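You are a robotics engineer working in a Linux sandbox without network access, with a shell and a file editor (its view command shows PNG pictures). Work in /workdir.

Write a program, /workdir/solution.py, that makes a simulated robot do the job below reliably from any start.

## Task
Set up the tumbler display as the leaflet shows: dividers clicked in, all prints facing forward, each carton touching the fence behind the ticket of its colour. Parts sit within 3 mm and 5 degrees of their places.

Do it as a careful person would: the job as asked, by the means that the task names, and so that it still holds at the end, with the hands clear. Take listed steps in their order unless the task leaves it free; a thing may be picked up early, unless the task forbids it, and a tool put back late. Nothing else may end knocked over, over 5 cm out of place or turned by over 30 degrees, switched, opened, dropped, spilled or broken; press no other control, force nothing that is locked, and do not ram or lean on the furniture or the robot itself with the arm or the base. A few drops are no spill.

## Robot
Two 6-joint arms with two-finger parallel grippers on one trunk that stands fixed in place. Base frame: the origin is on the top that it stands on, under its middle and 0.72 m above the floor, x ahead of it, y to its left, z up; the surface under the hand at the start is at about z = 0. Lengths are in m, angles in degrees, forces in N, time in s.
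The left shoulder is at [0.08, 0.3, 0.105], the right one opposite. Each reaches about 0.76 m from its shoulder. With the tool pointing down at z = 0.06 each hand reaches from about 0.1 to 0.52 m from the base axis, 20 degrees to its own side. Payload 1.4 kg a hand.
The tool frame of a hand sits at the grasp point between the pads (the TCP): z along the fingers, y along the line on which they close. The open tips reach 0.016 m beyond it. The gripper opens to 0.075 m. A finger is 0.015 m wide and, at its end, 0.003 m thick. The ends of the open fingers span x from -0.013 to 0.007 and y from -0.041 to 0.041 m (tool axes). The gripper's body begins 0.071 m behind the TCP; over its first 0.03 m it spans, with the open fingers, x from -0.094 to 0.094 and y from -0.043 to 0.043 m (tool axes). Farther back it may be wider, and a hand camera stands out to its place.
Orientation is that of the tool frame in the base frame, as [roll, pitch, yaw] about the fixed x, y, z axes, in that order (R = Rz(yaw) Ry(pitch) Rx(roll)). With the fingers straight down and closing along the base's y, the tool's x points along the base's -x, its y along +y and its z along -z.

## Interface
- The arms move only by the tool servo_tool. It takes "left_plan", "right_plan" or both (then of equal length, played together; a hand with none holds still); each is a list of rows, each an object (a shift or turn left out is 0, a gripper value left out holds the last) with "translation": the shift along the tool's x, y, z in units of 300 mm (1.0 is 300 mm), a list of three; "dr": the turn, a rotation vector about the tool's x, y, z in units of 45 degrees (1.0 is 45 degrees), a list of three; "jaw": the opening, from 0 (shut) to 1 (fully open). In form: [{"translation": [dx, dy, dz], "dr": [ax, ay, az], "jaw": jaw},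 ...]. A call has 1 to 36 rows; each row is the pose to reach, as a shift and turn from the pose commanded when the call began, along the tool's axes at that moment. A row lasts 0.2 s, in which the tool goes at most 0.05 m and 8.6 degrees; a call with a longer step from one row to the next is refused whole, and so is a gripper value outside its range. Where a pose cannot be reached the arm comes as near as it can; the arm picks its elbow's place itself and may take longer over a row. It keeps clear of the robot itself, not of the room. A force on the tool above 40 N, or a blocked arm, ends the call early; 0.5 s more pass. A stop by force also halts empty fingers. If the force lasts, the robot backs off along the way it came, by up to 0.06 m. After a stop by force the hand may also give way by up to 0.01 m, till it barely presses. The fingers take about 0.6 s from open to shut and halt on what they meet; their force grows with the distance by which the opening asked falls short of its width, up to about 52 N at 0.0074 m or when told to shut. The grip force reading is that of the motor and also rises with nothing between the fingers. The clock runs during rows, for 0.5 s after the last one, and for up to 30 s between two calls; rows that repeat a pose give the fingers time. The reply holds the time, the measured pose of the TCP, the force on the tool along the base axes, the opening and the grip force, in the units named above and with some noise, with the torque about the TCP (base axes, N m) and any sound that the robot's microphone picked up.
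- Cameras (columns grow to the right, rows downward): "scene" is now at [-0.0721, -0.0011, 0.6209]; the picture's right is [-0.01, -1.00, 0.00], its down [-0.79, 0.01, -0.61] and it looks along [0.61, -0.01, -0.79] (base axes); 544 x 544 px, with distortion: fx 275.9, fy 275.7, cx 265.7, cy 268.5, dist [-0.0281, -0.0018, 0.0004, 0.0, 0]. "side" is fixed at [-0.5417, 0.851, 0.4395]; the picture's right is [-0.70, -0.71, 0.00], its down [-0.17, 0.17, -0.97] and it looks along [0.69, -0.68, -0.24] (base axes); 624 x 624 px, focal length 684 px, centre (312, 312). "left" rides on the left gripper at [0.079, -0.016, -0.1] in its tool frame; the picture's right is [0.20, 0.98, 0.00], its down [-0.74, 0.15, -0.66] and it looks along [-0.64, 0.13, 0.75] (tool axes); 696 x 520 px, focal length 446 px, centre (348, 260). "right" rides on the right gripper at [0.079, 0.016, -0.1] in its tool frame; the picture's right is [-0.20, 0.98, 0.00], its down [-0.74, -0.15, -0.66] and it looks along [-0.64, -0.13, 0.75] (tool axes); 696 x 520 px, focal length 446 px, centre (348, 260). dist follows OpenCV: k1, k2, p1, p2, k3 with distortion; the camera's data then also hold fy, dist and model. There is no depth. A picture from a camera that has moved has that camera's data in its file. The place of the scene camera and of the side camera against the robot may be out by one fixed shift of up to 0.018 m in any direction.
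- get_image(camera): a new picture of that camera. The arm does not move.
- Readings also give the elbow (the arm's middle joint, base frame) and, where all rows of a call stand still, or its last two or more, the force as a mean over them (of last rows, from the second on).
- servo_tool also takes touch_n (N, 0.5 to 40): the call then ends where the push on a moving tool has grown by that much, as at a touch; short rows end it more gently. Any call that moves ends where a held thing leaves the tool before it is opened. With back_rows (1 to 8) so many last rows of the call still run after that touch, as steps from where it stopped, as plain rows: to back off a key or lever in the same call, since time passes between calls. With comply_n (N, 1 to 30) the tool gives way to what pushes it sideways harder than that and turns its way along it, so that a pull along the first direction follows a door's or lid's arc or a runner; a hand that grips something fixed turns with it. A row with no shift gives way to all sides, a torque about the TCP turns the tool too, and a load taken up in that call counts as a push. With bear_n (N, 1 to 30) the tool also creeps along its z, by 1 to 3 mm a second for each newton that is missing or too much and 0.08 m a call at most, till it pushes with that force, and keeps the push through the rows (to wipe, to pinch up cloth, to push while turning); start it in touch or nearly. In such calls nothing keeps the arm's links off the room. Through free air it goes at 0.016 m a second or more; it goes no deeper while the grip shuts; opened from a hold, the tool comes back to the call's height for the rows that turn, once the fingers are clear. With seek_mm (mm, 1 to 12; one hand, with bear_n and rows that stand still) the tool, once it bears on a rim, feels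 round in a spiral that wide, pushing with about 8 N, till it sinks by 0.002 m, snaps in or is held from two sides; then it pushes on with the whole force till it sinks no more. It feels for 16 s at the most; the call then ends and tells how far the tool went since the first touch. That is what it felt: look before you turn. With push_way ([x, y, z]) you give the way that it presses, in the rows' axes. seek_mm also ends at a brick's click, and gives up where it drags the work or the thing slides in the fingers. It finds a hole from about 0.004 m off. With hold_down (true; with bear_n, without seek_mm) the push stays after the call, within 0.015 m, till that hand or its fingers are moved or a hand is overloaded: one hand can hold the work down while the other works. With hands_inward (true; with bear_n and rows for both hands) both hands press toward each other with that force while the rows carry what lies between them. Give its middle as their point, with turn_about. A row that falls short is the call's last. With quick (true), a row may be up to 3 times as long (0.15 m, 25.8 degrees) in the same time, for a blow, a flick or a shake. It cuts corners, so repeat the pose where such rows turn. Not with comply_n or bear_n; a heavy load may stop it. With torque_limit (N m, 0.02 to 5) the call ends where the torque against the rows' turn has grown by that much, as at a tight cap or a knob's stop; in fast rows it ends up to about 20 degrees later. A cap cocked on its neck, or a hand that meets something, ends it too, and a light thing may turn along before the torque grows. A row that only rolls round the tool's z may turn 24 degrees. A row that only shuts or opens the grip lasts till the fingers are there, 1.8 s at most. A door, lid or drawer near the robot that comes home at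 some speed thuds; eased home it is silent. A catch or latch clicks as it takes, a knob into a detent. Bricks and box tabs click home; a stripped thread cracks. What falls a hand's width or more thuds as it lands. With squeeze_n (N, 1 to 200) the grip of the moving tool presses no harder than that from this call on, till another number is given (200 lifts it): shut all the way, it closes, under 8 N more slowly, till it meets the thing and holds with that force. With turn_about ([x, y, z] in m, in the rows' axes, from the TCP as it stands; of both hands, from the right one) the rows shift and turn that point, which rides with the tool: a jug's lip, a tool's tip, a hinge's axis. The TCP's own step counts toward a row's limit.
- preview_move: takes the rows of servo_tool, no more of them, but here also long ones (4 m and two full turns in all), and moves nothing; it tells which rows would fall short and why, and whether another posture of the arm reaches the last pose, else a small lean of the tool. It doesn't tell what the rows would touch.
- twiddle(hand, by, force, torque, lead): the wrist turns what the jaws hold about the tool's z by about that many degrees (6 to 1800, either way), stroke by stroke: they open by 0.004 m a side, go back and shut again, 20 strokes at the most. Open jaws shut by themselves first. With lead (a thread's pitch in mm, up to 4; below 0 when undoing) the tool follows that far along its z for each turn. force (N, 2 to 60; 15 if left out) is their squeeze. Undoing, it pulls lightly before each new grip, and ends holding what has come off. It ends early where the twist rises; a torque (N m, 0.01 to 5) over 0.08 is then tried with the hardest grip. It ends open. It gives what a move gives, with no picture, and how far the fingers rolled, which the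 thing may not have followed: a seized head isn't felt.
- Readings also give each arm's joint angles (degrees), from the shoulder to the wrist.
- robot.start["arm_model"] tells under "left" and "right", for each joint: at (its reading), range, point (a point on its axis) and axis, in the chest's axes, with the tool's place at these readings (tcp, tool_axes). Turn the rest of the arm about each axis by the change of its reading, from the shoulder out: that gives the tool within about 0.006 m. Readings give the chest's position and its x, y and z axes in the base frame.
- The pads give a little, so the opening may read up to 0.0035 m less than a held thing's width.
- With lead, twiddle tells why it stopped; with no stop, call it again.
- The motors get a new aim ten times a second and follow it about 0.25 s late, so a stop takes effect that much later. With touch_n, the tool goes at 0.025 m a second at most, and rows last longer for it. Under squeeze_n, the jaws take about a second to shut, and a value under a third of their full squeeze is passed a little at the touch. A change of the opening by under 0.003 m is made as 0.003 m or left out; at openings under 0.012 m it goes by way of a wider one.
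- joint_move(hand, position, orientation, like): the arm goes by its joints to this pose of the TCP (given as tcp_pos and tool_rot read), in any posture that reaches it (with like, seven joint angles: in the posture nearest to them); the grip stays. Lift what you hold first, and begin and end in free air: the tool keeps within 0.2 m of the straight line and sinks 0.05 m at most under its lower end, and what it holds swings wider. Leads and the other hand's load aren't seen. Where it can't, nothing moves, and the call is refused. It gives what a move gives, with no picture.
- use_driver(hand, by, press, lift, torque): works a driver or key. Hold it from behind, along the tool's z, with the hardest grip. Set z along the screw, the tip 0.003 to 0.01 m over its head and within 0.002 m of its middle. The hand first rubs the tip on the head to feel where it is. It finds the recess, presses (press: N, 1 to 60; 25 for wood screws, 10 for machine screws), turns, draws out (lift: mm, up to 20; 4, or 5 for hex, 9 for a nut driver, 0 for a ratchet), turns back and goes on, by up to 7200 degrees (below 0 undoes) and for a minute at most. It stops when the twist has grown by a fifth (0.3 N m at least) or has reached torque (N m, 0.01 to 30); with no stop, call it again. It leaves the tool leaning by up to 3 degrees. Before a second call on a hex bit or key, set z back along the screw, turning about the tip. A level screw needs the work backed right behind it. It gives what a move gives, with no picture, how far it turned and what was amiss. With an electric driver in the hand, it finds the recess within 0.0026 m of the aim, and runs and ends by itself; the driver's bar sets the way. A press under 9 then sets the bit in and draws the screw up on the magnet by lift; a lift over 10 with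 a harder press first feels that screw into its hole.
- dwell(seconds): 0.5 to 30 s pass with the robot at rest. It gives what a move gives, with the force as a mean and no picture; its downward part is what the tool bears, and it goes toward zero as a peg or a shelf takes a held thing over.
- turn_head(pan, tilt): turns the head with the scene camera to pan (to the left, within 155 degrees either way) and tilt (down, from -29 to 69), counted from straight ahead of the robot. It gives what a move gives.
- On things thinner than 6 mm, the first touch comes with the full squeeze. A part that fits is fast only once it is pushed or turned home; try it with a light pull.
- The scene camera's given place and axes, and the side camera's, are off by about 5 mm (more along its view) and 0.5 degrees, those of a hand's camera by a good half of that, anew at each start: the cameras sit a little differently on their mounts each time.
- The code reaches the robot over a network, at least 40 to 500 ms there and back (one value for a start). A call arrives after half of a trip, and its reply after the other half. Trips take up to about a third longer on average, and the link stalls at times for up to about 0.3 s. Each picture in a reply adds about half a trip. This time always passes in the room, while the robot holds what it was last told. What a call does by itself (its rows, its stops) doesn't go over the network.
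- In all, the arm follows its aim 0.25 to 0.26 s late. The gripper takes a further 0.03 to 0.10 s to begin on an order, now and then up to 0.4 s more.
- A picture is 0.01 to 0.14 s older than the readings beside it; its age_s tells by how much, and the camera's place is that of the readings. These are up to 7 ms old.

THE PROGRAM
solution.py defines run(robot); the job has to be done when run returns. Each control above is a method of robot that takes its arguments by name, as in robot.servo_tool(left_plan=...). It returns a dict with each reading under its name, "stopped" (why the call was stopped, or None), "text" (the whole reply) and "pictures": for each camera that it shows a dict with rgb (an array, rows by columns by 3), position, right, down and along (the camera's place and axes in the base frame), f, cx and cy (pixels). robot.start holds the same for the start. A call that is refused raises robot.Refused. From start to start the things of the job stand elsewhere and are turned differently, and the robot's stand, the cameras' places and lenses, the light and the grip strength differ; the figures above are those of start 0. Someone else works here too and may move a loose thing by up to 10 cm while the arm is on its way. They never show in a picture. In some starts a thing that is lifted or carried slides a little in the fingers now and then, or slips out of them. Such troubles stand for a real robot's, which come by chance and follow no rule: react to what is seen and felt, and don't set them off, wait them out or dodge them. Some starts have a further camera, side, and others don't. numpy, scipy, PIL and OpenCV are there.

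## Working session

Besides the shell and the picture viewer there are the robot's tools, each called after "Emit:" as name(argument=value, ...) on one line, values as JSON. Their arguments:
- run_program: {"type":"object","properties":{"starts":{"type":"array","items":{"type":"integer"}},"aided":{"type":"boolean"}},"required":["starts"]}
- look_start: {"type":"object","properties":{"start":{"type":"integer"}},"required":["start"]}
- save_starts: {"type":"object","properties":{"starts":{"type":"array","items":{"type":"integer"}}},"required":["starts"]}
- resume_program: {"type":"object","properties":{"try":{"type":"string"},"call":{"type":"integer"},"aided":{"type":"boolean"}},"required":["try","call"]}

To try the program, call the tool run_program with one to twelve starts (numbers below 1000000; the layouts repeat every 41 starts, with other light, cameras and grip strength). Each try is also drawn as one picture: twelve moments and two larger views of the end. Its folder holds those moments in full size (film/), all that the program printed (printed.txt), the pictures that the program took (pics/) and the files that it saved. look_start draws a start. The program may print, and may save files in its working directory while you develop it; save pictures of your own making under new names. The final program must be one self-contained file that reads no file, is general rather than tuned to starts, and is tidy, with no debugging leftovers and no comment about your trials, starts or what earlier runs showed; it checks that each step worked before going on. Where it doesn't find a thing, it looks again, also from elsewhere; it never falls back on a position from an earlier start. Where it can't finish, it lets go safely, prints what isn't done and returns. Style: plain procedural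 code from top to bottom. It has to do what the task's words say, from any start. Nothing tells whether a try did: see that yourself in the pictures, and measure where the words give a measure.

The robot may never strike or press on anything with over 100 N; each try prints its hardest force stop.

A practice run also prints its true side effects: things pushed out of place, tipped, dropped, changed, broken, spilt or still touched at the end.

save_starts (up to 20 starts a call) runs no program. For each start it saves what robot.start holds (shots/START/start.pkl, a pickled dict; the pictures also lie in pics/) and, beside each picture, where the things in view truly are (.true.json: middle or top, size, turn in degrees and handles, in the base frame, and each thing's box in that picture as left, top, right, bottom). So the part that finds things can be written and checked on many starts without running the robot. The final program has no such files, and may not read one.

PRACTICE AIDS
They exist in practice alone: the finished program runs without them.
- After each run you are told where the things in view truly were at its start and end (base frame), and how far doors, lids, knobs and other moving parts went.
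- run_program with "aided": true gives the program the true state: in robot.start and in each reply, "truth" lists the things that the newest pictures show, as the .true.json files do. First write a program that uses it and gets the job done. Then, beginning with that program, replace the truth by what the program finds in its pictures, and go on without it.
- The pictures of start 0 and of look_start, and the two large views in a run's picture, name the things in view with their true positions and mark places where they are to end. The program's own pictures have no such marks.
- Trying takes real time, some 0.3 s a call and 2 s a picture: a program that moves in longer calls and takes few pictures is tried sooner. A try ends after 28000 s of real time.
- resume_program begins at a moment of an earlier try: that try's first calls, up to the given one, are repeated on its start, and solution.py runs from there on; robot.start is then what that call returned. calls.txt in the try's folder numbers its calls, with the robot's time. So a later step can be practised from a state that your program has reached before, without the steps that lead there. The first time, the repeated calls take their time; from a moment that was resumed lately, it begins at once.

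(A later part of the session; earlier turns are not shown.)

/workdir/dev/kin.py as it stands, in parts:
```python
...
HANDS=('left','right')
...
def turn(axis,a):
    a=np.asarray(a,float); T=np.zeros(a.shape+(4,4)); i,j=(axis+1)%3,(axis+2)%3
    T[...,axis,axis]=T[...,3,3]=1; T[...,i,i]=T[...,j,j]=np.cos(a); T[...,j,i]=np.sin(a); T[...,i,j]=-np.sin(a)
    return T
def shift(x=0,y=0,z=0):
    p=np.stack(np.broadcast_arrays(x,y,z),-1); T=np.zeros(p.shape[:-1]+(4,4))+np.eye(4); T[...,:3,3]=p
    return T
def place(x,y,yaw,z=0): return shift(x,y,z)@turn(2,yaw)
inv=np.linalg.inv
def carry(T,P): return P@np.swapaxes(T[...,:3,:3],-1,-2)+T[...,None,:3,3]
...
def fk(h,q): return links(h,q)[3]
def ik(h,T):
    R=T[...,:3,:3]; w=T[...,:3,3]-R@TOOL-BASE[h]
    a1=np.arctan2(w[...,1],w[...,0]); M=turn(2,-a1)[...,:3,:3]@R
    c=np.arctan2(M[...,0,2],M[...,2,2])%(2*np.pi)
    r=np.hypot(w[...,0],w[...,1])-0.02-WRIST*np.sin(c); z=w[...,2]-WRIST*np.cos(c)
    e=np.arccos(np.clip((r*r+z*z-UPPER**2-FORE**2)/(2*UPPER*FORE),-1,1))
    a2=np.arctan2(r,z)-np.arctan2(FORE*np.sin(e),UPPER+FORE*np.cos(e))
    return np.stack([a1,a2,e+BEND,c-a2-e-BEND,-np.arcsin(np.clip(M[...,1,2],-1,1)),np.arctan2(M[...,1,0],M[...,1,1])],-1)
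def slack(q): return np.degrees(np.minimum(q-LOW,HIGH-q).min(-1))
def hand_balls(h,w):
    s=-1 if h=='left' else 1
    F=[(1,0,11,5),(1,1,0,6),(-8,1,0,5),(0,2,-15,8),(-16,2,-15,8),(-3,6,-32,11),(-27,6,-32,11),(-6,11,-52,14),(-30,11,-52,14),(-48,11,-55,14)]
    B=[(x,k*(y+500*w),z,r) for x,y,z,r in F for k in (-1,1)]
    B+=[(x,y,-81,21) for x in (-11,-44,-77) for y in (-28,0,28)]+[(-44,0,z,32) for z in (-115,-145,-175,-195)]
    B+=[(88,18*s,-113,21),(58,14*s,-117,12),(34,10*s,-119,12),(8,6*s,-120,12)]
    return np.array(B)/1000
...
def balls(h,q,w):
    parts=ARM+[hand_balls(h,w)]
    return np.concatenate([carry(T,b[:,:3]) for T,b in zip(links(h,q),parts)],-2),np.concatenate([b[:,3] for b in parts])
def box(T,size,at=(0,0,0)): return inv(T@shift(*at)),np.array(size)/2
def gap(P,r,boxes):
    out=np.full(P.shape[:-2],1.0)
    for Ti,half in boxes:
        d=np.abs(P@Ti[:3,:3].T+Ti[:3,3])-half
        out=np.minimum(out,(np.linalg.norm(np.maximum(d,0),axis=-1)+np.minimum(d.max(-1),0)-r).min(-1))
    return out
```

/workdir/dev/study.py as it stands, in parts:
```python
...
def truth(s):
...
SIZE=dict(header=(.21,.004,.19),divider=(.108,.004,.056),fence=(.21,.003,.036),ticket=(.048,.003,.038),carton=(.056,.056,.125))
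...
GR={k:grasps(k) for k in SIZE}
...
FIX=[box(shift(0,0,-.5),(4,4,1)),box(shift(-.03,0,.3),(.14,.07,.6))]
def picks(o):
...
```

```bash
cd /workdir/dev
cat > study2.py <<'E'
from study import *
import study
GR['ticket']=np.array([turn(2,f)@shift(0,0,0.019-0.007)@turn(1,np.pi-a) for f in (np.pi/2,-np.pi/2) for a in np.radians(np.arange(-60,61,10))])
def okd(T,kind,obs,up,w):
    G=T@GR[kind]; S=np.stack([G,shift(z=up)@G,G@shift(z=-.035)]); b=hand_balls('right',w)
    g=gap(carry(S,b[:,:3]),b[:,3],obs).min(0)
    return S,g>0.002
D=np.eye(4)
dk=[FIX[0],box(D,(.25,.172,.018),(0,0,.009)),box(D,(.224,.012,.038),(0,.072,.019))]
Hd=D@shift(0,.072,.101);Dv=[D@place(x,.008,np.pi/2,.034) for x in (-.099,-.033,.033,.099)];Fe=D@shift(0,-.052,.024)
Ca=[D@shift(x,-.0225,.0805) for x in (-.066,0,.066)];Tk=[D@shift(x,-.075,.025) for x in (-.066,0,.066)]
hb=[box(Hd,SIZE['header'])];db=[box(d,SIZE['divider']) for d in Dv];cb=[box(c,SIZE['carton']) for c in Ca];fb=[box(Fe,SIZE['fence'])]
J=[('header',0,[okd(Hd,'header',dk,.045,.02)])]+[('divider',j,[okd(Dv[j]@turn(2,f),'divider',dk+hb+db[:j]+db[j+1:],.025,.02) for f in (0,np.pi)]) for j in range(4)]
J+=[('fence',0,[okd(Fe@turn(2,f),'fence',dk+hb+db,.025,.02) for f in (0,np.pi)])]+[('carton',j,[okd(Ca[j],'carton',dk+hb+db+fb+cb[:j]+cb[j+1:],.035,.066)]) for j in range(3)]+[('ticket',j,[okd(Tk[j],'ticket',dk+hb+db+fb+cb,.025,.055)]) for j in range(3)]
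for k,j,v in J:
    if k=='ticket': print(k,j,v[0][1].astype(int))
X=np.array([(x,y,a) for x in np.arange(.2,.46,.03) for y in np.arange(-.3,.25,.04) for a in np.radians(np.arange(-180,180,15))])
DD=place(X[:,0],X[:,1],X[:,2])
PUT={(h,k,j):np.max([np.where(m,slack(ik(h,DD[:,None,None]@S)).min(1),-99) for S,m in v],0) for h in HANDS for k,j,v in J}
def ok2(h,T,kind,obs,up):
    G=T@GR[kind]
    S=np.stack([G,shift(z=up)@G,G@shift(z=-.035)]); q=ik(h,S); m=slack(q).min(0)
    P,r=balls(h,q,{'carton':.07,'ticket':.055}.get(kind,.02)); g=gap(P,r,obs).min(0); return np.where(g>0.002,m,-1)
study.ok=ok2
rim=np.array([(x,y,.012) for x in np.linspace(-.125,.125,11) for y in np.linspace(-.086,.086,8)])
for s in range(41):
    o=truth(s);R,base,B=picks(o); D=o['display deck'][0]
    free=gap(carry(DD,rim),0,base[1:]+B['c']+[box(shift(.06,y,0),(.09,.21,.1)) for y in (-.3,.3)])>0.02
    M={}
    for k,j,v in J:
        M[k,j]=np.max([(np.minimum(PUT[h,k,j],np.min([R[h,k,i] for i in (1,2)],0) if k=='divider' else R[h,k,j]) if k!='carton' else PUT[h,k,j]).max(1) for h in HANDS],0)
    tot=np.where(free,np.min(list(M.values()),0),-99); i=tot.argmax()
    print(s,np.round(D[:2,3],2),round(np.degrees(np.arctan2(D[1,0],D[0,0]))),'hdr',np.round(o['header board'][0][:2,3],2),'best',np.round(X[i,:2],2),round(np.degrees(X[i,2])),[int(m[i]) for m in M.values()],(tot>8).sum(),'yaws',sorted(set(np.round(np.degrees(X[tot>8,2])).astype(int).tolist())))
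E
time python3 study2.py
```

```text
ticket 0 [0 0 0 0 0 0 0 0 0 0 0 1 0 0 1 1 1 1 0 0 0 0 0 0 0 0]
ticket 1 [0 0 0 0 0 0 0 0 0 0 0 1 0 0 1 1 1 1 0 0 0 0 0 0 0 0]
ticket 2 [0 0 0 0 0 0 0 0 0 0 0 1 0 0 1 1 1 1 0 0 0 0 0 0 0 0]
0 [0.28 0.03] -168 hdr [0.48 0.3 ] best [0.2  0.02] -75 [10, 21, 22, 20, 14, 19, 37, 46, 35, 9, 9, 12] 26 yaws [-105, -90, -75, -60]
1 [ 0.34 -0.07] -161 hdr [0.43 0.2 ] best [ 0.2 -0.1] -75 [15, 18, 17, 17, 15, 36, 49, 58, 25, 11, 20, 5] 0 yaws []
2 [ 0.26 -0.28] 15 hdr [0.43 0.  ] best [ 0.29 -0.3 ] -165 [29, 21, 25, 30, 30, 35, 33, 34, 19, 17, 18, 15] 8 yaws [-180, -165, -150, -15]
3 [ 0.31 -0.16] -84 hdr [0.38 0.15] best [ 0.26 -0.18] 0 [23, 19, 19, 19, 19, 28, 11, 33, 31, 17, 24, 9] 24 yaws [-165, -150, -135, -120, -105, -30, -15, 0]
4 [ 0.23 -0.13] 163 hdr [0.38 0.15] best [ 0.26 -0.14] 0 [23, 19, 19, 19, 19, 31, 12, 33, 30, 19, 27, 9] 3 yaws [-15, 0]
5 [0.29 0.1 ] 41 hdr [0.48 0.4 ] best [0.2  0.02] -165 [4, 37, 37, 37, 37, 31, 20, 32, 19, 20, -1, 10] 0 yaws []
6 [ 0.28 -0.1 ] -59 hdr [0.33 0.2 ] best [ 0.2 -0.1] 105 [-1, -1, -1, 8, 13, 41, 24, 59, 48, 3, 1, -1] 0 yaws []
7 [0.24 0.03] -158 hdr [0.48 0.3 ] best [0.2  0.02] -75 [10, 21, 22, 20, 14, 19, 37, 46, 35, 9, 9, 12] 13 yaws [-105, -90, -75, -60]
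8 [ 0.3  -0.03] 160 hdr [0.48 0.3 ] best [0.2  0.02] -75 [10, 21, 22, 20, 14, 19, 37, 46, 35, 9, 9, 12] 30 yaws [-105, -90, -75, -60]
9 [0.3  0.02] -5 hdr [0.48 0.3 ] best [0.2  0.02] -75 [10, 21, 22, 20, 14, 19, 37, 46, 35, 9, 9, 12] 8 yaws [-90, -75, -60]
10 [0.33 0.02] 13 hdr [0.48 0.3 ] best [0.2  0.02] -75 [10, 21, 22, 20, 14, 19, 37, 46, 35, 9, 9, 12] 16 yaws [-105, -90, -75, -60]
11 [ 0.38 -0.19] 76 hdr [0.43 0.15] best [ 0.26 -0.14] 0 [22, 23, 28, 30, 30, 26, 12, 33, 30, 13, 23, 10] 142 yaws [-150, -135, -120, -105, -90, -60, -45, -30, -15, 0, 15]
12 [0.36 0.04] 140 hdr [0.62 0.15] best [0.2  0.14] -135 [36, 34, 30, 31, 36, -1, 2, 50, 45, -1, -1, -1] 0 yaws []
13 [0.37 0.01] -171 hdr [0.48 0.3 ] best [0.2  0.02] -75 [10, 21, 22, 20, 14, 19, 37, 46, 35, 9, 9, 12] 32 yaws [-105, -90, -75, -60]
14 [ 0.34 -0.21] 73 hdr [0.38 0.1 ] best [ 0.32 -0.26] -30 [20, 25, 28, 29, 29, 32, 36, 34, 30, 22, 28, 20] 48 yaws [-165, -150, -135, -120, -105, -75, -60, -45, -30, -15, 0]
15 [ 0.3  -0.27] -21 hdr [0.43 0.05] best [ 0.29 -0.18] 0 [25, 27, 33, 33, 30, 33, 19, 36, 33, 19, 22, 19] 42 yaws [-180, -165, -150, -135, -75, -60, -45, -30, -15, 0]
16 [ 0.24 -0.11] -22 hdr [0.33 0.2 ] best [ 0.2  -0.14] 120 [-1, -1, 7, 18, 18, 41, 5, 63, 54, 2, 1, -1] 0 yaws []
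17 [ 0.26 -0.25] -91 hdr [0.43 0.05] best [ 0.29 -0.18] 0 [25, 27, 33, 33, 30, 33, 19, 36, 33, 19, 22, 19] 19 yaws [-180, -165, -150, -135, -75, -30, -15, 0]
18 [ 0.23 -0.2 ] -79 hdr [0.33 0.1 ] best [ 0.29 -0.18] 0 [25, 18, 18, 18, 18, 38, 19, 36, 33, 21, 25, 16] 7 yaws [-105, 0]
19 [ 0.31 -0.25] 84 hdr [0.38 0.05] best [ 0.23 -0.26] 90 [-1, -1, -1, -1, -1, 42, 1, 48, 54, 5, 5, 5] 0 yaws []
20 [ 0.3  -0.07] -9 hdr [0.48 0.2 ] best [ 0.2  -0.02] -60 [10, 22, 22, 21, 16, 31, 43, 48, 33, 12, 20, 9] 9 yaws [-90, -60, 15]
21 [0.22 0.01] -117 hdr [0.48 0.3 ] best [0.2  0.02] -75 [10, 21, 22, 20, 14, 19, 37, 46, 35, 9, 9, 12] 22 yaws [-105, -90, -75, -60]
22 [ 0.38 -0.22] 178 hdr [0.43 0.1 ] best [ 0.29 -0.18] -15 [25, 25, 32, 32, 32, 32, 23, 30, 29, 18, 26, 16] 76 yaws [-165, -150, -135, -120, -105, -60, -45, -30, -15, 0]
23 [0.31 0.  ] -16 hdr [0.48 0.3 ] best [0.2  0.02] -75 [10, 21, 22, 20, 14, 19, 37, 46, 35, 9, 9, 12] 27 yaws [-105, -90, -75, -60]
24 [ 0.27 -0.13] -36 hdr [0.38 0.15] best [ 0.26 -0.22] 0 [9, 14, 19, 19, 19, 26, 11, 32, 31, 16, 21, 9] 24 yaws [-180, -165, -150, -135, -120, -105, -30, -15, 0]
25 [ 0.24 -0.14] 96 hdr [0.43 0.15] best [ 0.26 -0.14] 0 [22, 23, 28, 30, 30, 26, 12, 33, 30, 13, 23, 10] 96 yaws [-135, -120, -105, -90, -60, -45, -30, -15, 0, 15]
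26 [0.33 0.02] 76 hdr [0.48 0.3 ] best [0.2  0.02] -75 [10, 21, 22, 20, 14, 19, 37, 46, 35, 9, 9, 12] 22 yaws [-105, -90, -75, -60]
27 [0.33 0.  ] 97 hdr [0.48 0.3 ] best [0.2  0.02] -75 [10, 21, 22, 20, 14, 19, 37, 46, 35, 9, 9, 12] 24 yaws [-105, -90, -75, -60]
28 [0.33 0.02] -160 hdr [0.48 0.3 ] best [0.2  0.02] -75 [10, 21, 22, 20, 14, 19, 37, 46, 35, 9, 9, 12] 25 yaws [-105, -90, -75, -60]
29 [ 0.32 -0.03] -3 hdr [0.48 0.3 ] best [0.2  0.02] -75 [10, 21, 22, 20, 14, 19, 37, 46, 35, 9, 9, 12] 31 yaws [-105, -90, -75, -60]
30 [ 0.29 -0.1 ] 145 hdr [0.48 0.2 ] best [ 0.2  -0.02] -60 [10, 22, 22, 21, 16, 31, 43, 48, 33, 12, 20, 9] 32 yaws [-135, -120, -105, -90, -60, 15]
31 [0.3  0.01] -10 hdr [0.48 0.3 ] best [0.2  0.02] -75 [10, 21, 22, 20, 14, 19, 37, 46, 35, 9, 9, 12] 26 yaws [-105, -90, -75, -60]
32 [ 0.34 -0.23] -163 hdr [0.48 0.05] best [ 0.35 -0.22] -30 [20, 33, 39, 42, 42, 32, 39, 35, 28, 21, 30, 25] 23 yaws [-105, -60, -45, -30, -15, 0]
33 [ 0.34 -0.  ] -64 hdr [0.48 0.3 ] best [0.2  0.02] -75 [10, 21, 22, 20, 14, 19, 37, 46, 35, 9, 9, 12] 25 yaws [-105, -90, -75, -60]
34 [ 0.28 -0.24] 26 hdr [0.38 0.05] best [ 0.23 -0.26] 90 [-1, -1, -1, -1, -1, 42, 1, 48, 54, 5, 5, 5] 0 yaws []
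35 [0.27 0.  ] -47 hdr [0.48 0.3 ] best [0.2  0.02] -75 [10, 21, 22, 20, 14, 19, 37, 46, 35, 9, 9, 12] 25 yaws [-105, -90, -75, -60]
36 [0.31 0.02] -29 hdr [0.48 0.3 ] best [0.2  0.02] -75 [10, 21, 22, 20, 14, 19, 37, 46, 35, 9, 9, 12] 21 yaws [-105, -90, -75, -60]
37 [ 0.32 -0.24] -25 hdr [0.38 0.05] best [ 0.23 -0.22] -75 [30, 2, -1, -1, -1, 45, 63, 68, 0, 16, 0, 4] 0 yaws []
38 [0.32 0.  ] 20 hdr [0.48 0.3 ] best [0.2  0.02] -75 [10, 21, 22, 20, 14, 19, 37, 46, 35, 9, 9, 12] 25 yaws [-120, -105, -90, -75, -60]
39 [ 0.39 -0.22] -73 hdr [0.48 0.1 ] best [ 0.35 -0.18] -120 [30, 47, 45, 38, 33, 33, 31, 41, 27, 25, 24, 17] 104 yaws [-150, -135, -120, -105, -75, -60, -45, -30, -15, 0]
40 [ 0.26 -0.21] 104 hdr [0.43 0.1 ] best [ 0.29 -0.18] -15 [25, 25, 32, 32, 32, 32, 23, 30, 29, 18, 26, 16] 47 yaws [-150, -135, -120, -105, -60, -45, -30, -15, 0]
real	0m38.694s
user	0m35.981s
sys	0m2.271s
```

```bash
cd /workdir/dev; python3 - <<'E'
s=open('study2.py').read()
s=s.replace("GR['ticket']=np.array([turn(2,f)@shift(0,0,0.019-0.007)@turn(1,np.pi-a) for f in (np.pi/2,-np.pi/2) for a in np.radians(np.arange(-60,61,10))])","GR['ticket']=np.array([turn(2,f)@shift(0,0,0.019-0.009)@turn(1,np.pi-a)@shift(z=-.013) for f in (0,np.pi) for a in np.radians(np.arange(-60,61,10))])")
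s=s.replace("Tk=[D@shift(x,-.075,.025) for","Tk=[D@shift(x,-.075,.04)@turn(0,.35)@shift(z=-.012) for").replace("okd(Tk[j],'ticket',dk+hb+db+fb+cb,.025,.055)","okd(Tk[j],'ticket',dk+hb+db+fb+cb,.015,.008)").replace("'ticket':.055","'ticket':.02")
s=s.replace(">0.02\n",">0.012\n").replace("(.09,.21,.1)","(.075,.2,.1)")
s=s.replace("    print(s,np.round(D","""    D0=D@shift(z=-.019); fixed=[int(max(np.where(m,slack(ik(h,D0@S)).min(0),-99).max() for S,m in v for h in HANDS)) for k,j,v in J]
    print(s,'FIXED',min(fixed),fixed,end=' ')
    print(np.round(D""").replace("sorted(set(np.round(np.degrees(X[tot>8,2])).astype(int).tolist()))","np.round(np.degrees(X[tot>8,2])).astype(int)[np.argsort(np.abs((X[tot>8,2]-np.arctan2(D[1,0],D[0,0])+np.pi)%(2*np.pi)-np.pi))[:1]]").replace(",'hdr',np.round(o['header board'][0][:2,3],2)","")
open('study2.py','w').write(s)
E
python3 study2.py
```

```text
ticket 0 [0 0 0 0 0 1 1 1 1 1 1 1 1 0 1 1 1 1 1 1 1 1 1 1 0 0]
ticket 1 [0 0 0 0 0 1 1 1 1 1 1 0 0 0 0 0 0 0 1 1 1 1 1 1 0 0]
ticket 2 [0 1 1 1 1 1 1 1 1 1 0 0 0 0 0 0 0 0 1 1 1 1 1 1 1 0]
0 FIXED 20 [43, 51, 54, 50, 48, 49, 20, 37, 31, 44, 42, 38] [0.28 0.03] -168 best [0.26 0.02] -105 [20, 37, 36, 35, 35, 19, 31, 50, 44, 21, 18, 25] 64 yaws [-150]
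1 FIXED 30 [58, 56, 62, 65, 66, 61, 30, 52, 44, 52, 47, 43] [ 0.34 -0.07] -161 best [ 0.26 -0.06] 15 [16, 17, 17, 17, 17, 26, 29, 43, 31, 22, 31, 18] 87 yaws [-60]
2 FIXED 9 [43, 9, 13, 15, 14, 41, 12, 32, 32, 17, 34, 38] [ 0.26 -0.28] 15 best [0.32 0.22] 0 [29, 41, 38, 32, 22, 44, 31, 39, 33, 46, 52, 39] 13 yaws [15]
3 FIXED 4 [47, 51, 47, 41, 38, 63, 56, 57, 4, 61, 67, 39] [ 0.31 -0.16] -84 best [ 0.23 -0.1 ] -15 [23, 19, 19, 19, 19, 39, 23, 33, 19, 23, 28, 16] 26 yaws [-45]
4 FIXED 19 [25, 40, 48, 54, 58, 50, 19, 36, 30, 63, 54, 52] [ 0.23 -0.13] 163 best [ 0.23 -0.1 ] -15 [23, 19, 19, 19, 19, 39, 23, 33, 19, 23, 28, 16] 13 yaws [15]
5 FIXED -8 [51, 34, 30, 22, -8, 63, 55, 62, 10, 53, 58, 53] [0.29 0.1 ] 41 best [0.23 0.02] -165 [10, 36, 37, 37, 37, 31, 21, 35, 25, 18, 12, 12] 4 yaws [-165]
6 FIXED 3 [65, 48, 47, 43, 44, 66, 53, 64, 3, 47, 49, 34] [ 0.28 -0.1 ] -59 best [ 0.2 -0.1] -180 [3, 18, 18, 18, 18, 39, 22, 15, 5, 5, 4, 5] 0 yaws []
7 FIXED 22 [49, 52, 51, 49, 49, 51, 22, 39, 34, 40, 37, 35] [0.24 0.03] -158 best [0.26 0.02] -105 [20, 37, 36, 35, 35, 19, 31, 50, 44, 21, 18, 25] 44 yaws [-150]
8 FIXED 25 [41, 32, 37, 44, 46, 61, 25, 48, 42, 62, 50, 46] [ 0.3  -0.03] 160 best [0.26 0.02] -105 [20, 37, 36, 35, 35, 19, 31, 50, 44, 21, 18, 25] 64 yaws [-150]
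9 FIXED 21 [43, 51, 58, 53, 50, 49, 29, 36, 21, 44, 47, 53] [0.3  0.02] -5 best [0.26 0.02] -105 [20, 37, 36, 35, 35, 19, 31, 50, 44, 21, 18, 25] 33 yaws [-60]
10 FIXED 23 [38, 48, 46, 39, 33, 59, 39, 46, 23, 47, 51, 62] [0.33 0.02] 13 best [0.26 0.02] -105 [20, 37, 36, 35, 35, 19, 31, 50, 44, 21, 18, 25] 46 yaws [-60]
11 FIXED -22 [36, -5, -8, -15, -22, 44, 12, 24, 20, 2, 3, -2] [ 0.38 -0.19] 76 best [ 0.26 -0.14] -15 [22, 23, 23, 30, 30, 33, 25, 30, 24, 24, 29, 21] 142 yaws [15]
12 FIXED -14 [66, -14, 6, 14, 18, 66, 29, 53, 47, 51, 49, 47] [0.36 0.04] 140 best [0.38 0.02] -90 [21, 51, 51, 49, 40, 23, 31, 40, 35, 37, 19, 39] 11 yaws [-135]
13 FIXED 17 [52, 44, 51, 55, 55, 51, 17, 43, 38, 57, 54, 45] [0.37 0.01] -171 best [0.26 0.02] -105 [20, 37, 36, 35, 35, 19, 31, 50, 44, 21, 18, 25] 68 yaws [-150]
14 FIXED -8 [38, 1, 0, -2, -8, 44, 9, 22, 27, 5, 9, 9] [ 0.34 -0.21] 73 best [ 0.26 -0.14] -15 [27, 24, 27, 29, 29, 33, 25, 30, 24, 24, 30, 24] 50 yaws [0]
15 FIXED 19 [40, 25, 30, 32, 30, 42, 19, 34, 32, 25, 35, 42] [ 0.3  -0.27] -21 best [ 0.32 -0.26] -30 [26, 31, 34, 38, 38, 32, 36, 34, 30, 27, 31, 33] 39 yaws [-15]
16 FIXED 17 [44, 37, 37, 43, 46, 44, 34, 38, 17, 25, 30, 36] [ 0.24 -0.11] -22 best [ 0.2 -0.1] -180 [3, 18, 18, 18, 18, 39, 22, 15, 5, 5, 4, 5] 0 yaws []
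17 FIXED 0 [49, 40, 33, 33, 33, 61, 56, 53, 0, 68, 58, 16] [ 0.26 -0.25] -91 best [ 0.32 -0.22] -30 [26, 31, 34, 38, 38, 34, 36, 35, 27, 27, 29, 33] 30 yaws [-75]
18 FIXED 0 [60, 39, 32, 31, 31, 64, 64, 67, 0, 58, 59, 12] [ 0.23 -0.2 ] -79 best [ 0.26 -0.18] -30 [29, 18, 18, 18, 18, 35, 40, 39, 20, 20, 27, 21] 17 yaws [-60]
19 FIXED -3 [51, 1, 1, 0, -1, 35, 3, 28, 40, -3, -1, 3] [ 0.31 -0.25] 84 best [ 0.2  -0.26] 90 [-1, -1, -1, -1, -1, 42, 0, 53, 58, 5, 5, 10] 0 yaws []
20 FIXED 25 [39, 43, 47, 50, 47, 46, 28, 36, 25, 34, 42, 46] [ 0.3  -0.07] -9 best [ 0.23 -0.06] 15 [10, 16, 22, 22, 21, 18, 19, 39, 30, 25, 30, 21] 40 yaws [15]
21 FIXED 33 [60, 43, 47, 51, 48, 55, 33, 48, 43, 49, 47, 45] [0.22 0.01] -117 best [0.26 0.02] -105 [20, 37, 36, 35, 35, 19, 31, 50, 44, 21, 18, 25] 55 yaws [-120]
22 FIXED 0 [54, 0, 36, 47, 56, 55, 33, 45, 38, 45, 56, 54] [ 0.38 -0.22] 178 best [ 0.29 -0.14] -15 [25, 27, 32, 32, 32, 34, 29, 33, 26, 27, 29, 27] 74 yaws [-60]
23 FIXED 23 [54, 53, 55, 59, 54, 54, 37, 43, 23, 42, 46, 51] [0.31 0.  ] -16 best [0.26 0.02] -105 [20, 37, 36, 35, 35, 19, 31, 50, 44, 21, 18, 25] 58 yaws [-60]
24 FIXED 13 [57, 38, 38, 42, 46, 54, 45, 50, 13, 29, 30, 33] [ 0.27 -0.13] -36 best [ 0.23 -0.1 ] -15 [23, 19, 19, 19, 19, 39, 23, 33, 19, 23, 28, 16] 30 yaws [-30]
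25 FIXED 0 [66, 5, 4, 3, 0, 62, 6, 60, 56, 30, 42, 40] [ 0.24 -0.14] 96 best [ 0.26 -0.14] -15 [22, 23, 23, 30, 30, 33, 25, 30, 24, 24, 29, 21] 104 yaws [15]
26 FIXED -17 [63, 0, -5, -17, -16, 58, 45, 51, 20, 34, 38, 13] [0.33 0.02] 76 best [0.26 0.02] -105 [20, 37, 36, 35, 35, 19, 31, 50, 44, 21, 18, 25] 56 yaws [-150]
27 FIXED -14 [53, -14, -13, -11, -3, 53, 26, 43, 37, 27, 26, 27] [0.33 0.  ] 97 best [0.26 0.02] -105 [20, 37, 36, 35, 35, 19, 31, 50, 44, 21, 18, 25] 56 yaws [-150]
28 FIXED 20 [59, 54, 59, 55, 53, 56, 20, 47, 41, 51, 46, 41] [0.33 0.02] -160 best [0.26 0.02] -105 [20, 37, 36, 35, 35, 19, 31, 50, 44, 21, 18, 25] 57 yaws [-150]
29 FIXED 24 [39, 48, 52, 48, 44, 52, 27, 36, 24, 42, 45, 52] [ 0.32 -0.03] -3 best [0.26 0.02] -105 [20, 37, 36, 35, 35, 19, 31, 50, 44, 21, 18, 25] 66 yaws [-60]
30 FIXED 11 [47, 14, 28, 33, 41, 63, 11, 56, 52, 68, 61, 50] [ 0.29 -0.1 ] 145 best [ 0.23 -0.06] 15 [10, 16, 22, 22, 21, 18, 19, 39, 30, 25, 30, 21] 55 yaws [-120]
31 FIXED 23 [48, 52, 56, 57, 52, 51, 33, 39, 23, 42, 46, 54] [0.3  0.01] -10 best [0.26 0.02] -105 [20, 37, 36, 35, 35, 19, 31, 50, 44, 21, 18, 25] 69 yaws [-60]
32 FIXED 34 [52, 54, 63, 69, 70, 53, 35, 44, 34, 48, 44, 35] [ 0.34 -0.23] -163 best [ 0.32 -0.18] 0 [23, 31, 33, 32, 28, 27, 31, 39, 33, 31, 37, 37] 59 yaws [-60]
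33 FIXED 27 [54, 56, 61, 59, 55, 67, 46, 57, 27, 53, 58, 55] [ 0.34 -0.  ] -64 best [0.26 0.02] -105 [20, 37, 36, 35, 35, 19, 31, 50, 44, 21, 18, 25] 59 yaws [-60]
34 FIXED 10 [45, 10, 13, 14, 12, 44, 19, 34, 33, 22, 36, 38] [ 0.28 -0.24] 26 best [ 0.2  -0.26] 90 [-1, -1, -1, -1, -1, 42, 0, 53, 58, 5, 5, 10] 0 yaws []
35 FIXED 32 [62, 60, 55, 53, 53, 61, 44, 49, 32, 46, 43, 41] [0.27 0.  ] -47 best [0.26 0.02] -105 [20, 37, 36, 35, 35, 19, 31, 50, 44, 21, 18, 25] 65 yaws [-60]
36 FIXED 29 [60, 58, 58, 61, 63, 61, 46, 54, 29, 43, 43, 47] [0.31 0.02] -29 best [0.26 0.02] -105 [20, 37, 36, 35, 35, 19, 31, 50, 44, 21, 18, 25] 57 yaws [-60]
37 FIXED 28 [43, 32, 36, 41, 37, 43, 32, 37, 31, 28, 34, 45] [ 0.32 -0.24] -25 best [ 0.2  -0.22] 90 [-1, -1, -1, -1, -1, 45, 0, 59, 60, 4, 7, 14] 0 yaws []
38 FIXED 27 [43, 44, 41, 34, 30, 61, 44, 51, 27, 45, 48, 61] [0.32 0.  ] 20 best [0.26 0.02] -105 [20, 37, 36, 35, 35, 19, 31, 50, 44, 21, 18, 25] 67 yaws [-60]
39 FIXED 6 [53, 52, 53, 53, 51, 55, 62, 43, 6, 66, 40, 40] [ 0.39 -0.22] -73 best [ 0.23 -0.1 ] -15 [16, 27, 30, 36, 36, 39, 23, 33, 19, 23, 28, 28] 126 yaws [-75]
40 FIXED 0 [66, 3, 3, 3, 2, 64, 3, 66, 62, 0, 39, 46] [ 0.26 -0.21] 104 best [ 0.29 -0.14] -15 [25, 27, 32, 32, 32, 34, 29, 33, 26, 27, 29, 27] 48 yaws [15]
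```

```bash
cd /workdir/dev
cat > f1.py <<'E'
from kin import *
import pickle,cv2,glob
L={t:(p,r) for t,c,p,r in pickle.load(open('../runs/006_start0/log.pkl','rb'))}
def jn(h,j):
    s=-1 if h=='left' else 1
    return np.radians([s*j[0],j[1],j[3],j[4],s*(j[5]-90),s*j[6]])
for h in HANDS:
    M=[]
    for f in glob.glob('../shots/*/start.pkl'):
        d=pickle.load(open(f,'rb'));p=d['pictures'][h]; m=d['arm_model'][h]
        C=np.eye(4);C[:3,:3]=np.c_[p['right'],p['down'],p['along']];C[:3,3]=p['position']
        M.append(inv(fk(h,jn(h,m['at'])))@C)
    M=np.array(M); print(h,np.round(M.mean(0),5)[:3].tolist(),np.round(M.std(0).max(),5))
    for j in (1,0.75,0.4,0.2,0.05):
        im=L[f'jaw_{h}_{j}'][0]['rgb']; m=(im.max(2)<85).astype('u1'); m=cv2.morphologyEx(m,cv2.MORPH_OPEN,np.ones((3,3)))
        c=max(cv2.findContours(m,cv2.RETR_EXTERNAL,cv2.CHAIN_APPROX_NONE)[0],key=len)
        if j in(1,0.4): print(j,cv2.approxPolyDP(c,1.3,True)[:,0].tolist())
ims=[(255*(L[f'jaw_{h}_{j}'][0]['rgb'][150:,:,::-1]/255.)**.45).astype('u1') for j in (1,0.2) for h in HANDS]
cv2.imwrite('../pics/a.png',cv2.resize(np.vstack([np.hstack(ims[:2]),np.hstack(ims[2:])]),None,fx=1.25,fy=1.25))
E
python3 f1.py
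```

```text
left [[0.20287, -0.7386, -0.64288, 0.07869], [0.97921, 0.15293, 0.13329, -0.0162], [-0.00013, -0.65655, 0.75427, -0.10006]] 0.00099
1 [[0, 360], [0, 484], [26, 519], [170, 519], [163, 518], [162, 511], [174, 453], [183, 420], [192, 419], [197, 421], [191, 422], [191, 428], [194, 429], [194, 434], [197, 435], [196, 437], [193, 437], [191, 444], [227, 444], [272, 441], [274, 439], [282, 438], [284, 415], [279, 415], [279, 412], [342, 407], [348, 408], [354, 406], [442, 399], [446, 400], [441, 480], [433, 481], [400, 477], [384, 477], [372, 480], [364, 485], [346, 519], [682, 519], [639, 435], [624, 414], [601, 388], [606, 386], [604, 382], [596, 383], [519, 295], [478, 229], [471, 229], [469, 231], [458, 256], [452, 309], [447, 386], [444, 391], [389, 393], [370, 396], [327, 394], [320, 397], [303, 395], [301, 393], [294, 394], [289, 391], [294, 388], [306, 387], [307, 384], [310, 386], [313, 386], [316, 383], [324, 383], [325, 385], [328, 385], [329, 382], [416, 374], [416, 370], [413, 369], [415, 368], [415, 362], [412, 361], [413, 357], [410, 350], [407, 318], [395, 319], [397, 324], [395, 335], [391, 337], [391, 343], [385, 343], [384, 346], [379, 345], [377, 340], [369, 340], [367, 336], [359, 333], [357, 328], [361, 328], [361, 323], [202, 339], [201, 333], [213, 284], [225, 219], [226, 186], [222, 184], [216, 185], [178, 233], [168, 243], [16, 358]]
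0.4 [[0, 362], [0, 414], [28, 411], [38, 412], [42, 410], [119, 403], [125, 405], [120, 417], [116, 420], [90, 420], [74, 423], [19, 425], [15, 427], [3, 427], [0, 429], [0, 437], [13, 437], [114, 428], [112, 440], [134, 514], [133, 516], [116, 515], [115, 519], [574, 519], [544, 431], [523, 396], [540, 393], [606, 388], [604, 383], [564, 387], [560, 383], [539, 337], [528, 307], [518, 308], [518, 311], [538, 363], [541, 367], [548, 366], [550, 368], [553, 384], [545, 387], [526, 389], [517, 388], [438, 281], [409, 217], [401, 218], [392, 244], [380, 345], [377, 333], [371, 333], [370, 337], [368, 334], [361, 333], [364, 332], [367, 324], [281, 333], [280, 328], [285, 300], [282, 299], [298, 235], [303, 200], [299, 197], [296, 197], [293, 200], [271, 244], [262, 258], [179, 343]]
right [[-0.20295, -0.73863, -0.64286, 0.07872], [0.97919, -0.15314, -0.13317, 0.01631], [-9e-05, -0.6565, 0.75433, -0.09992]] 0.00095
1 [[695, 344], [533, 230], [518, 216], [480, 172], [475, 172], [472, 176], [482, 200], [480, 232], [482, 240], [480, 242], [481, 252], [502, 342], [502, 350], [499, 352], [499, 355], [503, 356], [504, 359], [499, 359], [499, 363], [496, 366], [488, 365], [488, 367], [491, 368], [491, 373], [489, 375], [473, 375], [472, 379], [474, 383], [470, 396], [474, 397], [464, 398], [351, 385], [349, 388], [348, 385], [331, 384], [330, 396], [326, 399], [292, 396], [292, 402], [520, 427], [534, 482], [537, 483], [535, 484], [536, 498], [529, 501], [358, 515], [334, 469], [324, 462], [316, 460], [295, 460], [255, 465], [253, 463], [244, 316], [237, 249], [235, 240], [226, 221], [218, 218], [179, 279], [61, 411], [21, 483], [21, 485], [26, 484], [30, 486], [18, 489], [5, 513], [5, 516], [154, 503], [158, 506], [156, 511], [132, 513], [134, 519], [665, 519], [695, 477]]
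0.4 [[695, 372], [661, 368], [658, 369], [659, 375], [661, 375], [661, 372], [663, 371], [665, 373], [664, 378], [657, 382], [656, 378], [654, 378], [648, 384], [646, 378], [641, 377], [638, 380], [636, 378], [637, 374], [635, 370], [628, 369], [628, 371], [631, 372], [631, 376], [634, 377], [631, 380], [629, 375], [627, 375], [627, 379], [624, 379], [626, 371], [621, 374], [621, 370], [618, 369], [616, 365], [613, 365], [612, 367], [608, 360], [549, 353], [430, 237], [404, 189], [401, 186], [398, 186], [395, 188], [398, 214], [421, 307], [419, 315], [421, 334], [419, 336], [413, 336], [412, 343], [416, 343], [417, 341], [422, 346], [418, 347], [417, 350], [416, 346], [413, 346], [412, 351], [415, 352], [413, 357], [416, 361], [413, 363], [413, 366], [416, 366], [419, 363], [420, 367], [416, 368], [416, 374], [418, 376], [411, 381], [411, 383], [415, 384], [412, 385], [410, 389], [413, 388], [415, 391], [429, 392], [430, 394], [341, 385], [330, 385], [328, 392], [327, 389], [323, 388], [320, 381], [316, 323], [313, 320], [311, 293], [303, 232], [294, 206], [287, 206], [258, 268], [159, 401], [148, 424], [119, 507], [218, 497], [219, 499], [217, 500], [217, 503], [219, 504], [217, 506], [200, 507], [201, 512], [179, 513], [169, 516], [164, 515], [163, 517], [157, 518], [150, 514], [140, 513], [137, 514], [138, 519], [595, 519], [590, 510], [587, 496], [570, 497], [568, 495], [587, 433], [588, 436], [691, 448], [695, 448], [695, 438], [660, 436], [649, 432], [646, 433], [626, 429], [595, 428], [589, 424], [590, 419], [592, 418], [590, 415], [593, 412], [656, 419], [657, 422], [665, 420], [673, 421], [674, 424], [677, 424], [678, 422], [689, 423], [690, 426], [694, 427]]
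```

View /workdir/pics/a.png

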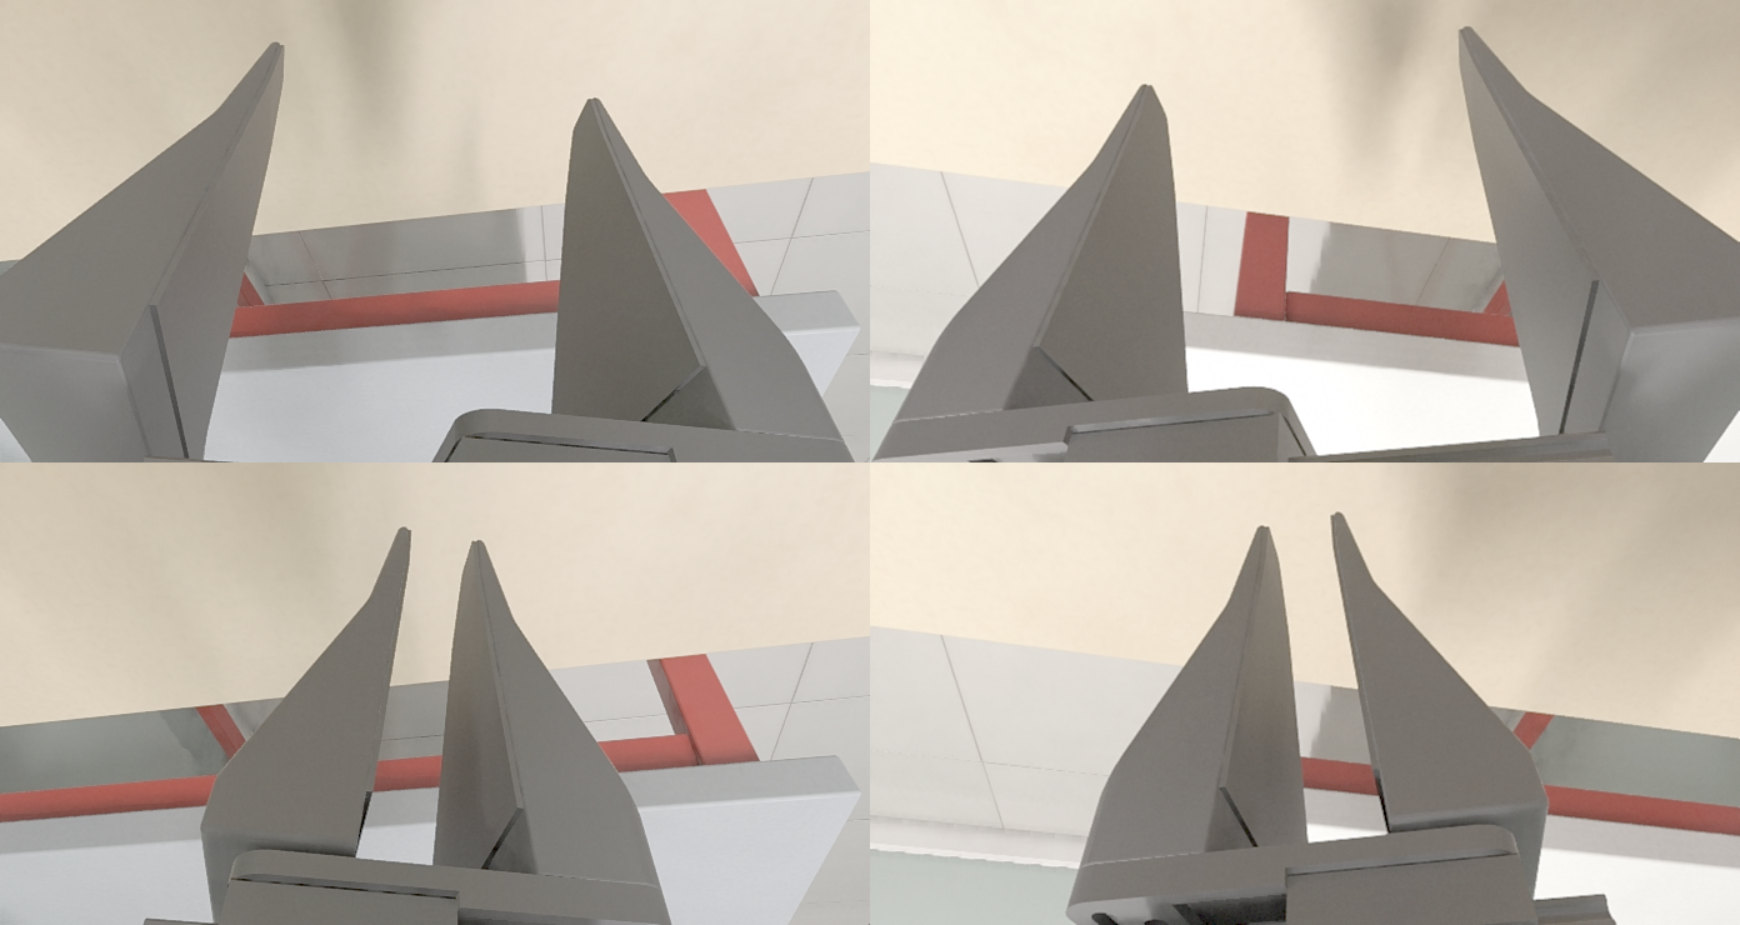

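```bash
cd /workdir/dev; cat > f2.py <<'E'
from kin import *
import pickle,cv2,glob
from scipy.optimize import least_squares
from scipy.ndimage import map_coordinates
from scipy.sparse import lil_matrix
L={t:(p,r) for t,c,p,r in pickle.load(open('../runs/006_start0/log.pkl','rb'))}
def mount(h):
    s=-1 if h=='left' else 1
    M=np.eye(4); M[:3,:3]=Rotation.from_matrix([[-0.2029*s,-0.7386,-0.6429],[0.9792,-0.153*s,-0.1332*s],[0,-0.6565,0.7543]]).as_matrix(); M[:3,3]=(0.0787,0.01625*s,-0.1); return M
V=[]
starts=sorted(int(f.split('/')[2]) for f in glob.glob('../shots/*/start.pkl'))
cams=[]
for s in starts:
    d=pickle.load(open(f'../shots/{s}/start.pkl','rb'))
    for h in HANDS:
        cams.append((s,h)); V.append((len(cams)-1,h,0.075,d['pictures'][h]['rgb']))
        if s==0: V+=[(len(cams)-1,h,0.075*j,L[f'jaw_{h}_{j}'][0]['rgb']) for j in (1,.75,.4,.2)]
def back(h,uv,axis,val):
    M=mount(h); d=M[:3,:3]@[(uv[0]-348)/446.1,(uv[1]-260)/446.1,1]; return M[:3,3]+d*(val-M[axis,3])/d[axis]
print([np.round(back('left',u,1,.0375)*1e3,1) for u in [(471,229),(458,256),(452,309),(442,470),(560,442)]])
print([np.round(back('left',u,0,.007)*1e3,1) for u in [(478,229),(519,295),(639,435),(216,185),(173,238),(0,370)]])
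# vertices: tip inner front, tip outer, knee, shoulder, tip inner back, back up
G0=np.array([(7,0,16),(6,2.5,16),(7,7,-8),(7,24,-48),(-4,0,16),(-45,0,-45)])/1e3
E=[(1,2),(2,3),(0,4),(4,5)]
tt={0:np.linspace(.15,.85,8),1:np.linspace(.1,.8,14),2:np.linspace(.25,.75,4),3:np.linspace(.08,.8,14)}
ei=np.concatenate([[k]*len(t) for k,t in tt.items()]*2); t=np.concatenate(list(tt.values())*2); sg=np.repeat([-1,1],len(ei)//2)
a=np.array(E)[ei,0];b=np.array(E)[ei,1]
def pts(G,w,t=t):
    P=G[a]+(G[b]-G[a])*t[:,None]; P[:,1]=sg*(P[:,1]+w/2); return P
def proj(h,x,P):
    M=mount(h); Q=Rotation.from_rotvec(x[3:]).inv().apply((P-M[:3,3])@M[:3,:3]-x[:3]); return Q[:,:2]/Q[:,2:]*446.1+[348,260]
X=np.zeros((len(cams),6)); G=G0.copy()
IM=[cv2.GaussianBlur(v[3].astype('f4').mean(2),(0,0),.8) for v in V]
for R in (22,14,8,4,2.5,2.5):
    obs=[]
    for (c,h,w,_),im in zip(V,IM):
        P=pts(G,w); uv=proj(h,X[c],P); d=proj(h,X[c],pts(G,w,t+.01))-uv; n=np.c_[d[:,1],-d[:,0]]; n/=np.linalg.norm(n,axis=1)[:,None]
        C=np.c_[np.full(len(P),0.0),sg*(w/2+.002),P[:,2]-.003]; n*=np.sign(((proj(h,X[c],C)-uv)*n).sum(1))[:,None]
        s=np.arange(-R-1,R+1.01,.5); U=uv[:,None]+s[None,:,None]*n[:,None]; I=map_coordinates(im,[U[...,1],U[...,0]],order=1,mode='nearest')
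        r=(I[:,:-4]-I[:,4:]); s=s[2:-2]; rr=r*(np.minimum(I[:,4:],np.roll(I,-3,1)[:,4:])<110); j=rr.argmax(1); m=rr.max(1); ww=np.clip(r-.5*m[:,None],0,None)*(np.abs(s-s[j][:,None])<2); off=(ww*s).sum(1)/(ww.sum(1)+1e-9)
        ok=(m>22)&(uv>5).all(1)&(uv<[690,470]).all(1)&((ei<2)|(sg*mount(h)[1,3]<w/2-.004))
        obs.append((ok,uv+off[:,None]*n,n))
    def res(x):
        G=x[:18].reshape(6,3); X=x[18:].reshape(-1,6)
        return np.concatenate([(((proj(h,X[c],pts(G,w))-u)*n).sum(1))[ok] for (c,h,w,_),(ok,u,n) in zip(V,obs)]+[(X/[.003,.003,.003,.004,.004,.004]).ravel()*.4,((G-G0)/.02).ravel(),G[[0,4,5],1]*1e4])
    x0=np.r_[G.ravel(),X.ravel()]; m=len(res(x0)); S=lil_matrix((m,len(x0))); S[:,:18]=1; k=0
    for (c,*_),(ok,*_) in zip(V,obs): S[k:k+ok.sum(),18+6*c:24+6*c]=1; k+=ok.sum()
    for i in range(X.size): S[k+i,18+i]=1
    r=least_squares(res,x0,jac_sparsity=S,loss='soft_l1',f_scale=R/8,x_scale=1e-3,max_nfev=25); G=r.x[:18].reshape(6,3); X=r.x[18:].reshape(-1,6)
    print(R,k,np.median(np.abs(r.fun[:k])),np.round(G*1e3,1).tolist())
print('mean',np.round(X.mean(0)*1e3,2),'std',np.round(X.std(0)*1e3,2),'max',np.round(np.abs(X).max(0)*1e3,2)); print(np.round(X[:6]*1e3,1))
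E
time python3 f2.py
```

```text
[array([ 5.4, 37.5,  9.5]), array([-5.7, 37.5,  9.5]), array([-17.5,  37.5,  -3.1]), array([-45.1,  37.5, -41.9]), array([  9.8,  37.5, -60.4])]
[array([ 7. , 38.7,  7.7]), array([  7. ,  43.7, -19.1]), array([  7. ,  58.3, -55.5]), array([  7. , -38.8,   7.1]), array([  7. , -43.3, -17.8]), array([  7. , -59.5, -56.8])]
22 7116 0.31671602648667463 [[36.1, 0.3, 15.5], [6.3, 3.0, 13.4], [6.2, 7.9, -12.1], [6.6, 24.7, -53.1], [-5.5, -0.4, 14.6], [-15.1, 1.8, 17.7]]
14 7049 0.12817516430164488 [[133.3, 1.4, 15.2], [6.1, -3.8, 50.0], [6.1, 7.5, -11.8], [6.4, 25.5, -55.1], [-3.6, -0.4, 13.9], [-9.4, 0.0, 10.2]]
8 5955 0.09025789295123798 [[111.1, 0.0, 5.7], [5.5, -4.4, 51.5], [6.6, 8.1, -13.5], [6.4, 22.0, -46.4], [-5.3, 0.1, 14.7], [-7.4, -0.1, 11.7]]
4 5872 0.06725786648091697 [[120.5, 0.0, 5.9], [6.5, 2.6, 15.0], [6.5, 7.9, -13.0], [6.7, 10.2, -18.7], [-6.6, -0.0, 12.8], [-8.5, 0.0, 10.9]]
2.5 6747 0.05425024765054198 [[109.4, 0.0, 6.7], [6.4, -2.2, 41.6], [6.4, 7.5, -11.7], [6.4, 6.8, -10.0], [-6.5, 0.0, 13.0], [-5.5, 0.0, 13.9]]
2.5 6153 0.03578429698788499 [[107.7, -0.0, 8.1], [6.3, 0.3, 29.7], [6.4, 7.5, -11.2], [6.2, 6.8, -8.3], [-7.9, 0.0, 11.7], [-4.9, 0.0, 14.9]]
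mean [ 0.2   0.12 -0.21  1.35  0.31 -1.16] std [ 1.83  2.18  3.66  8.4   6.08 12.07] max [ 5.46 10.73 11.7  56.96 44.7  67.74]
[[-0.1 -3.9  0.8 -2.2 -1.4 -0.6]
 [-0.5 -0.1  2.   0.5  5.3  3.6]
 [ 1.6 -0.6  2.3  1.1 -0.7 -5.8]
 [ 1.5  0.7 -3.8 -0.6  0.1 -0.9]
 [ 0.8 -1.4  0.9  0.9 -2.6 16.9]
 [-2.5 -2.7 -4.9  0.6  1.6  8. ]]
real	0m49.499s
user	0m48.138s
sys	0m0.713s
```

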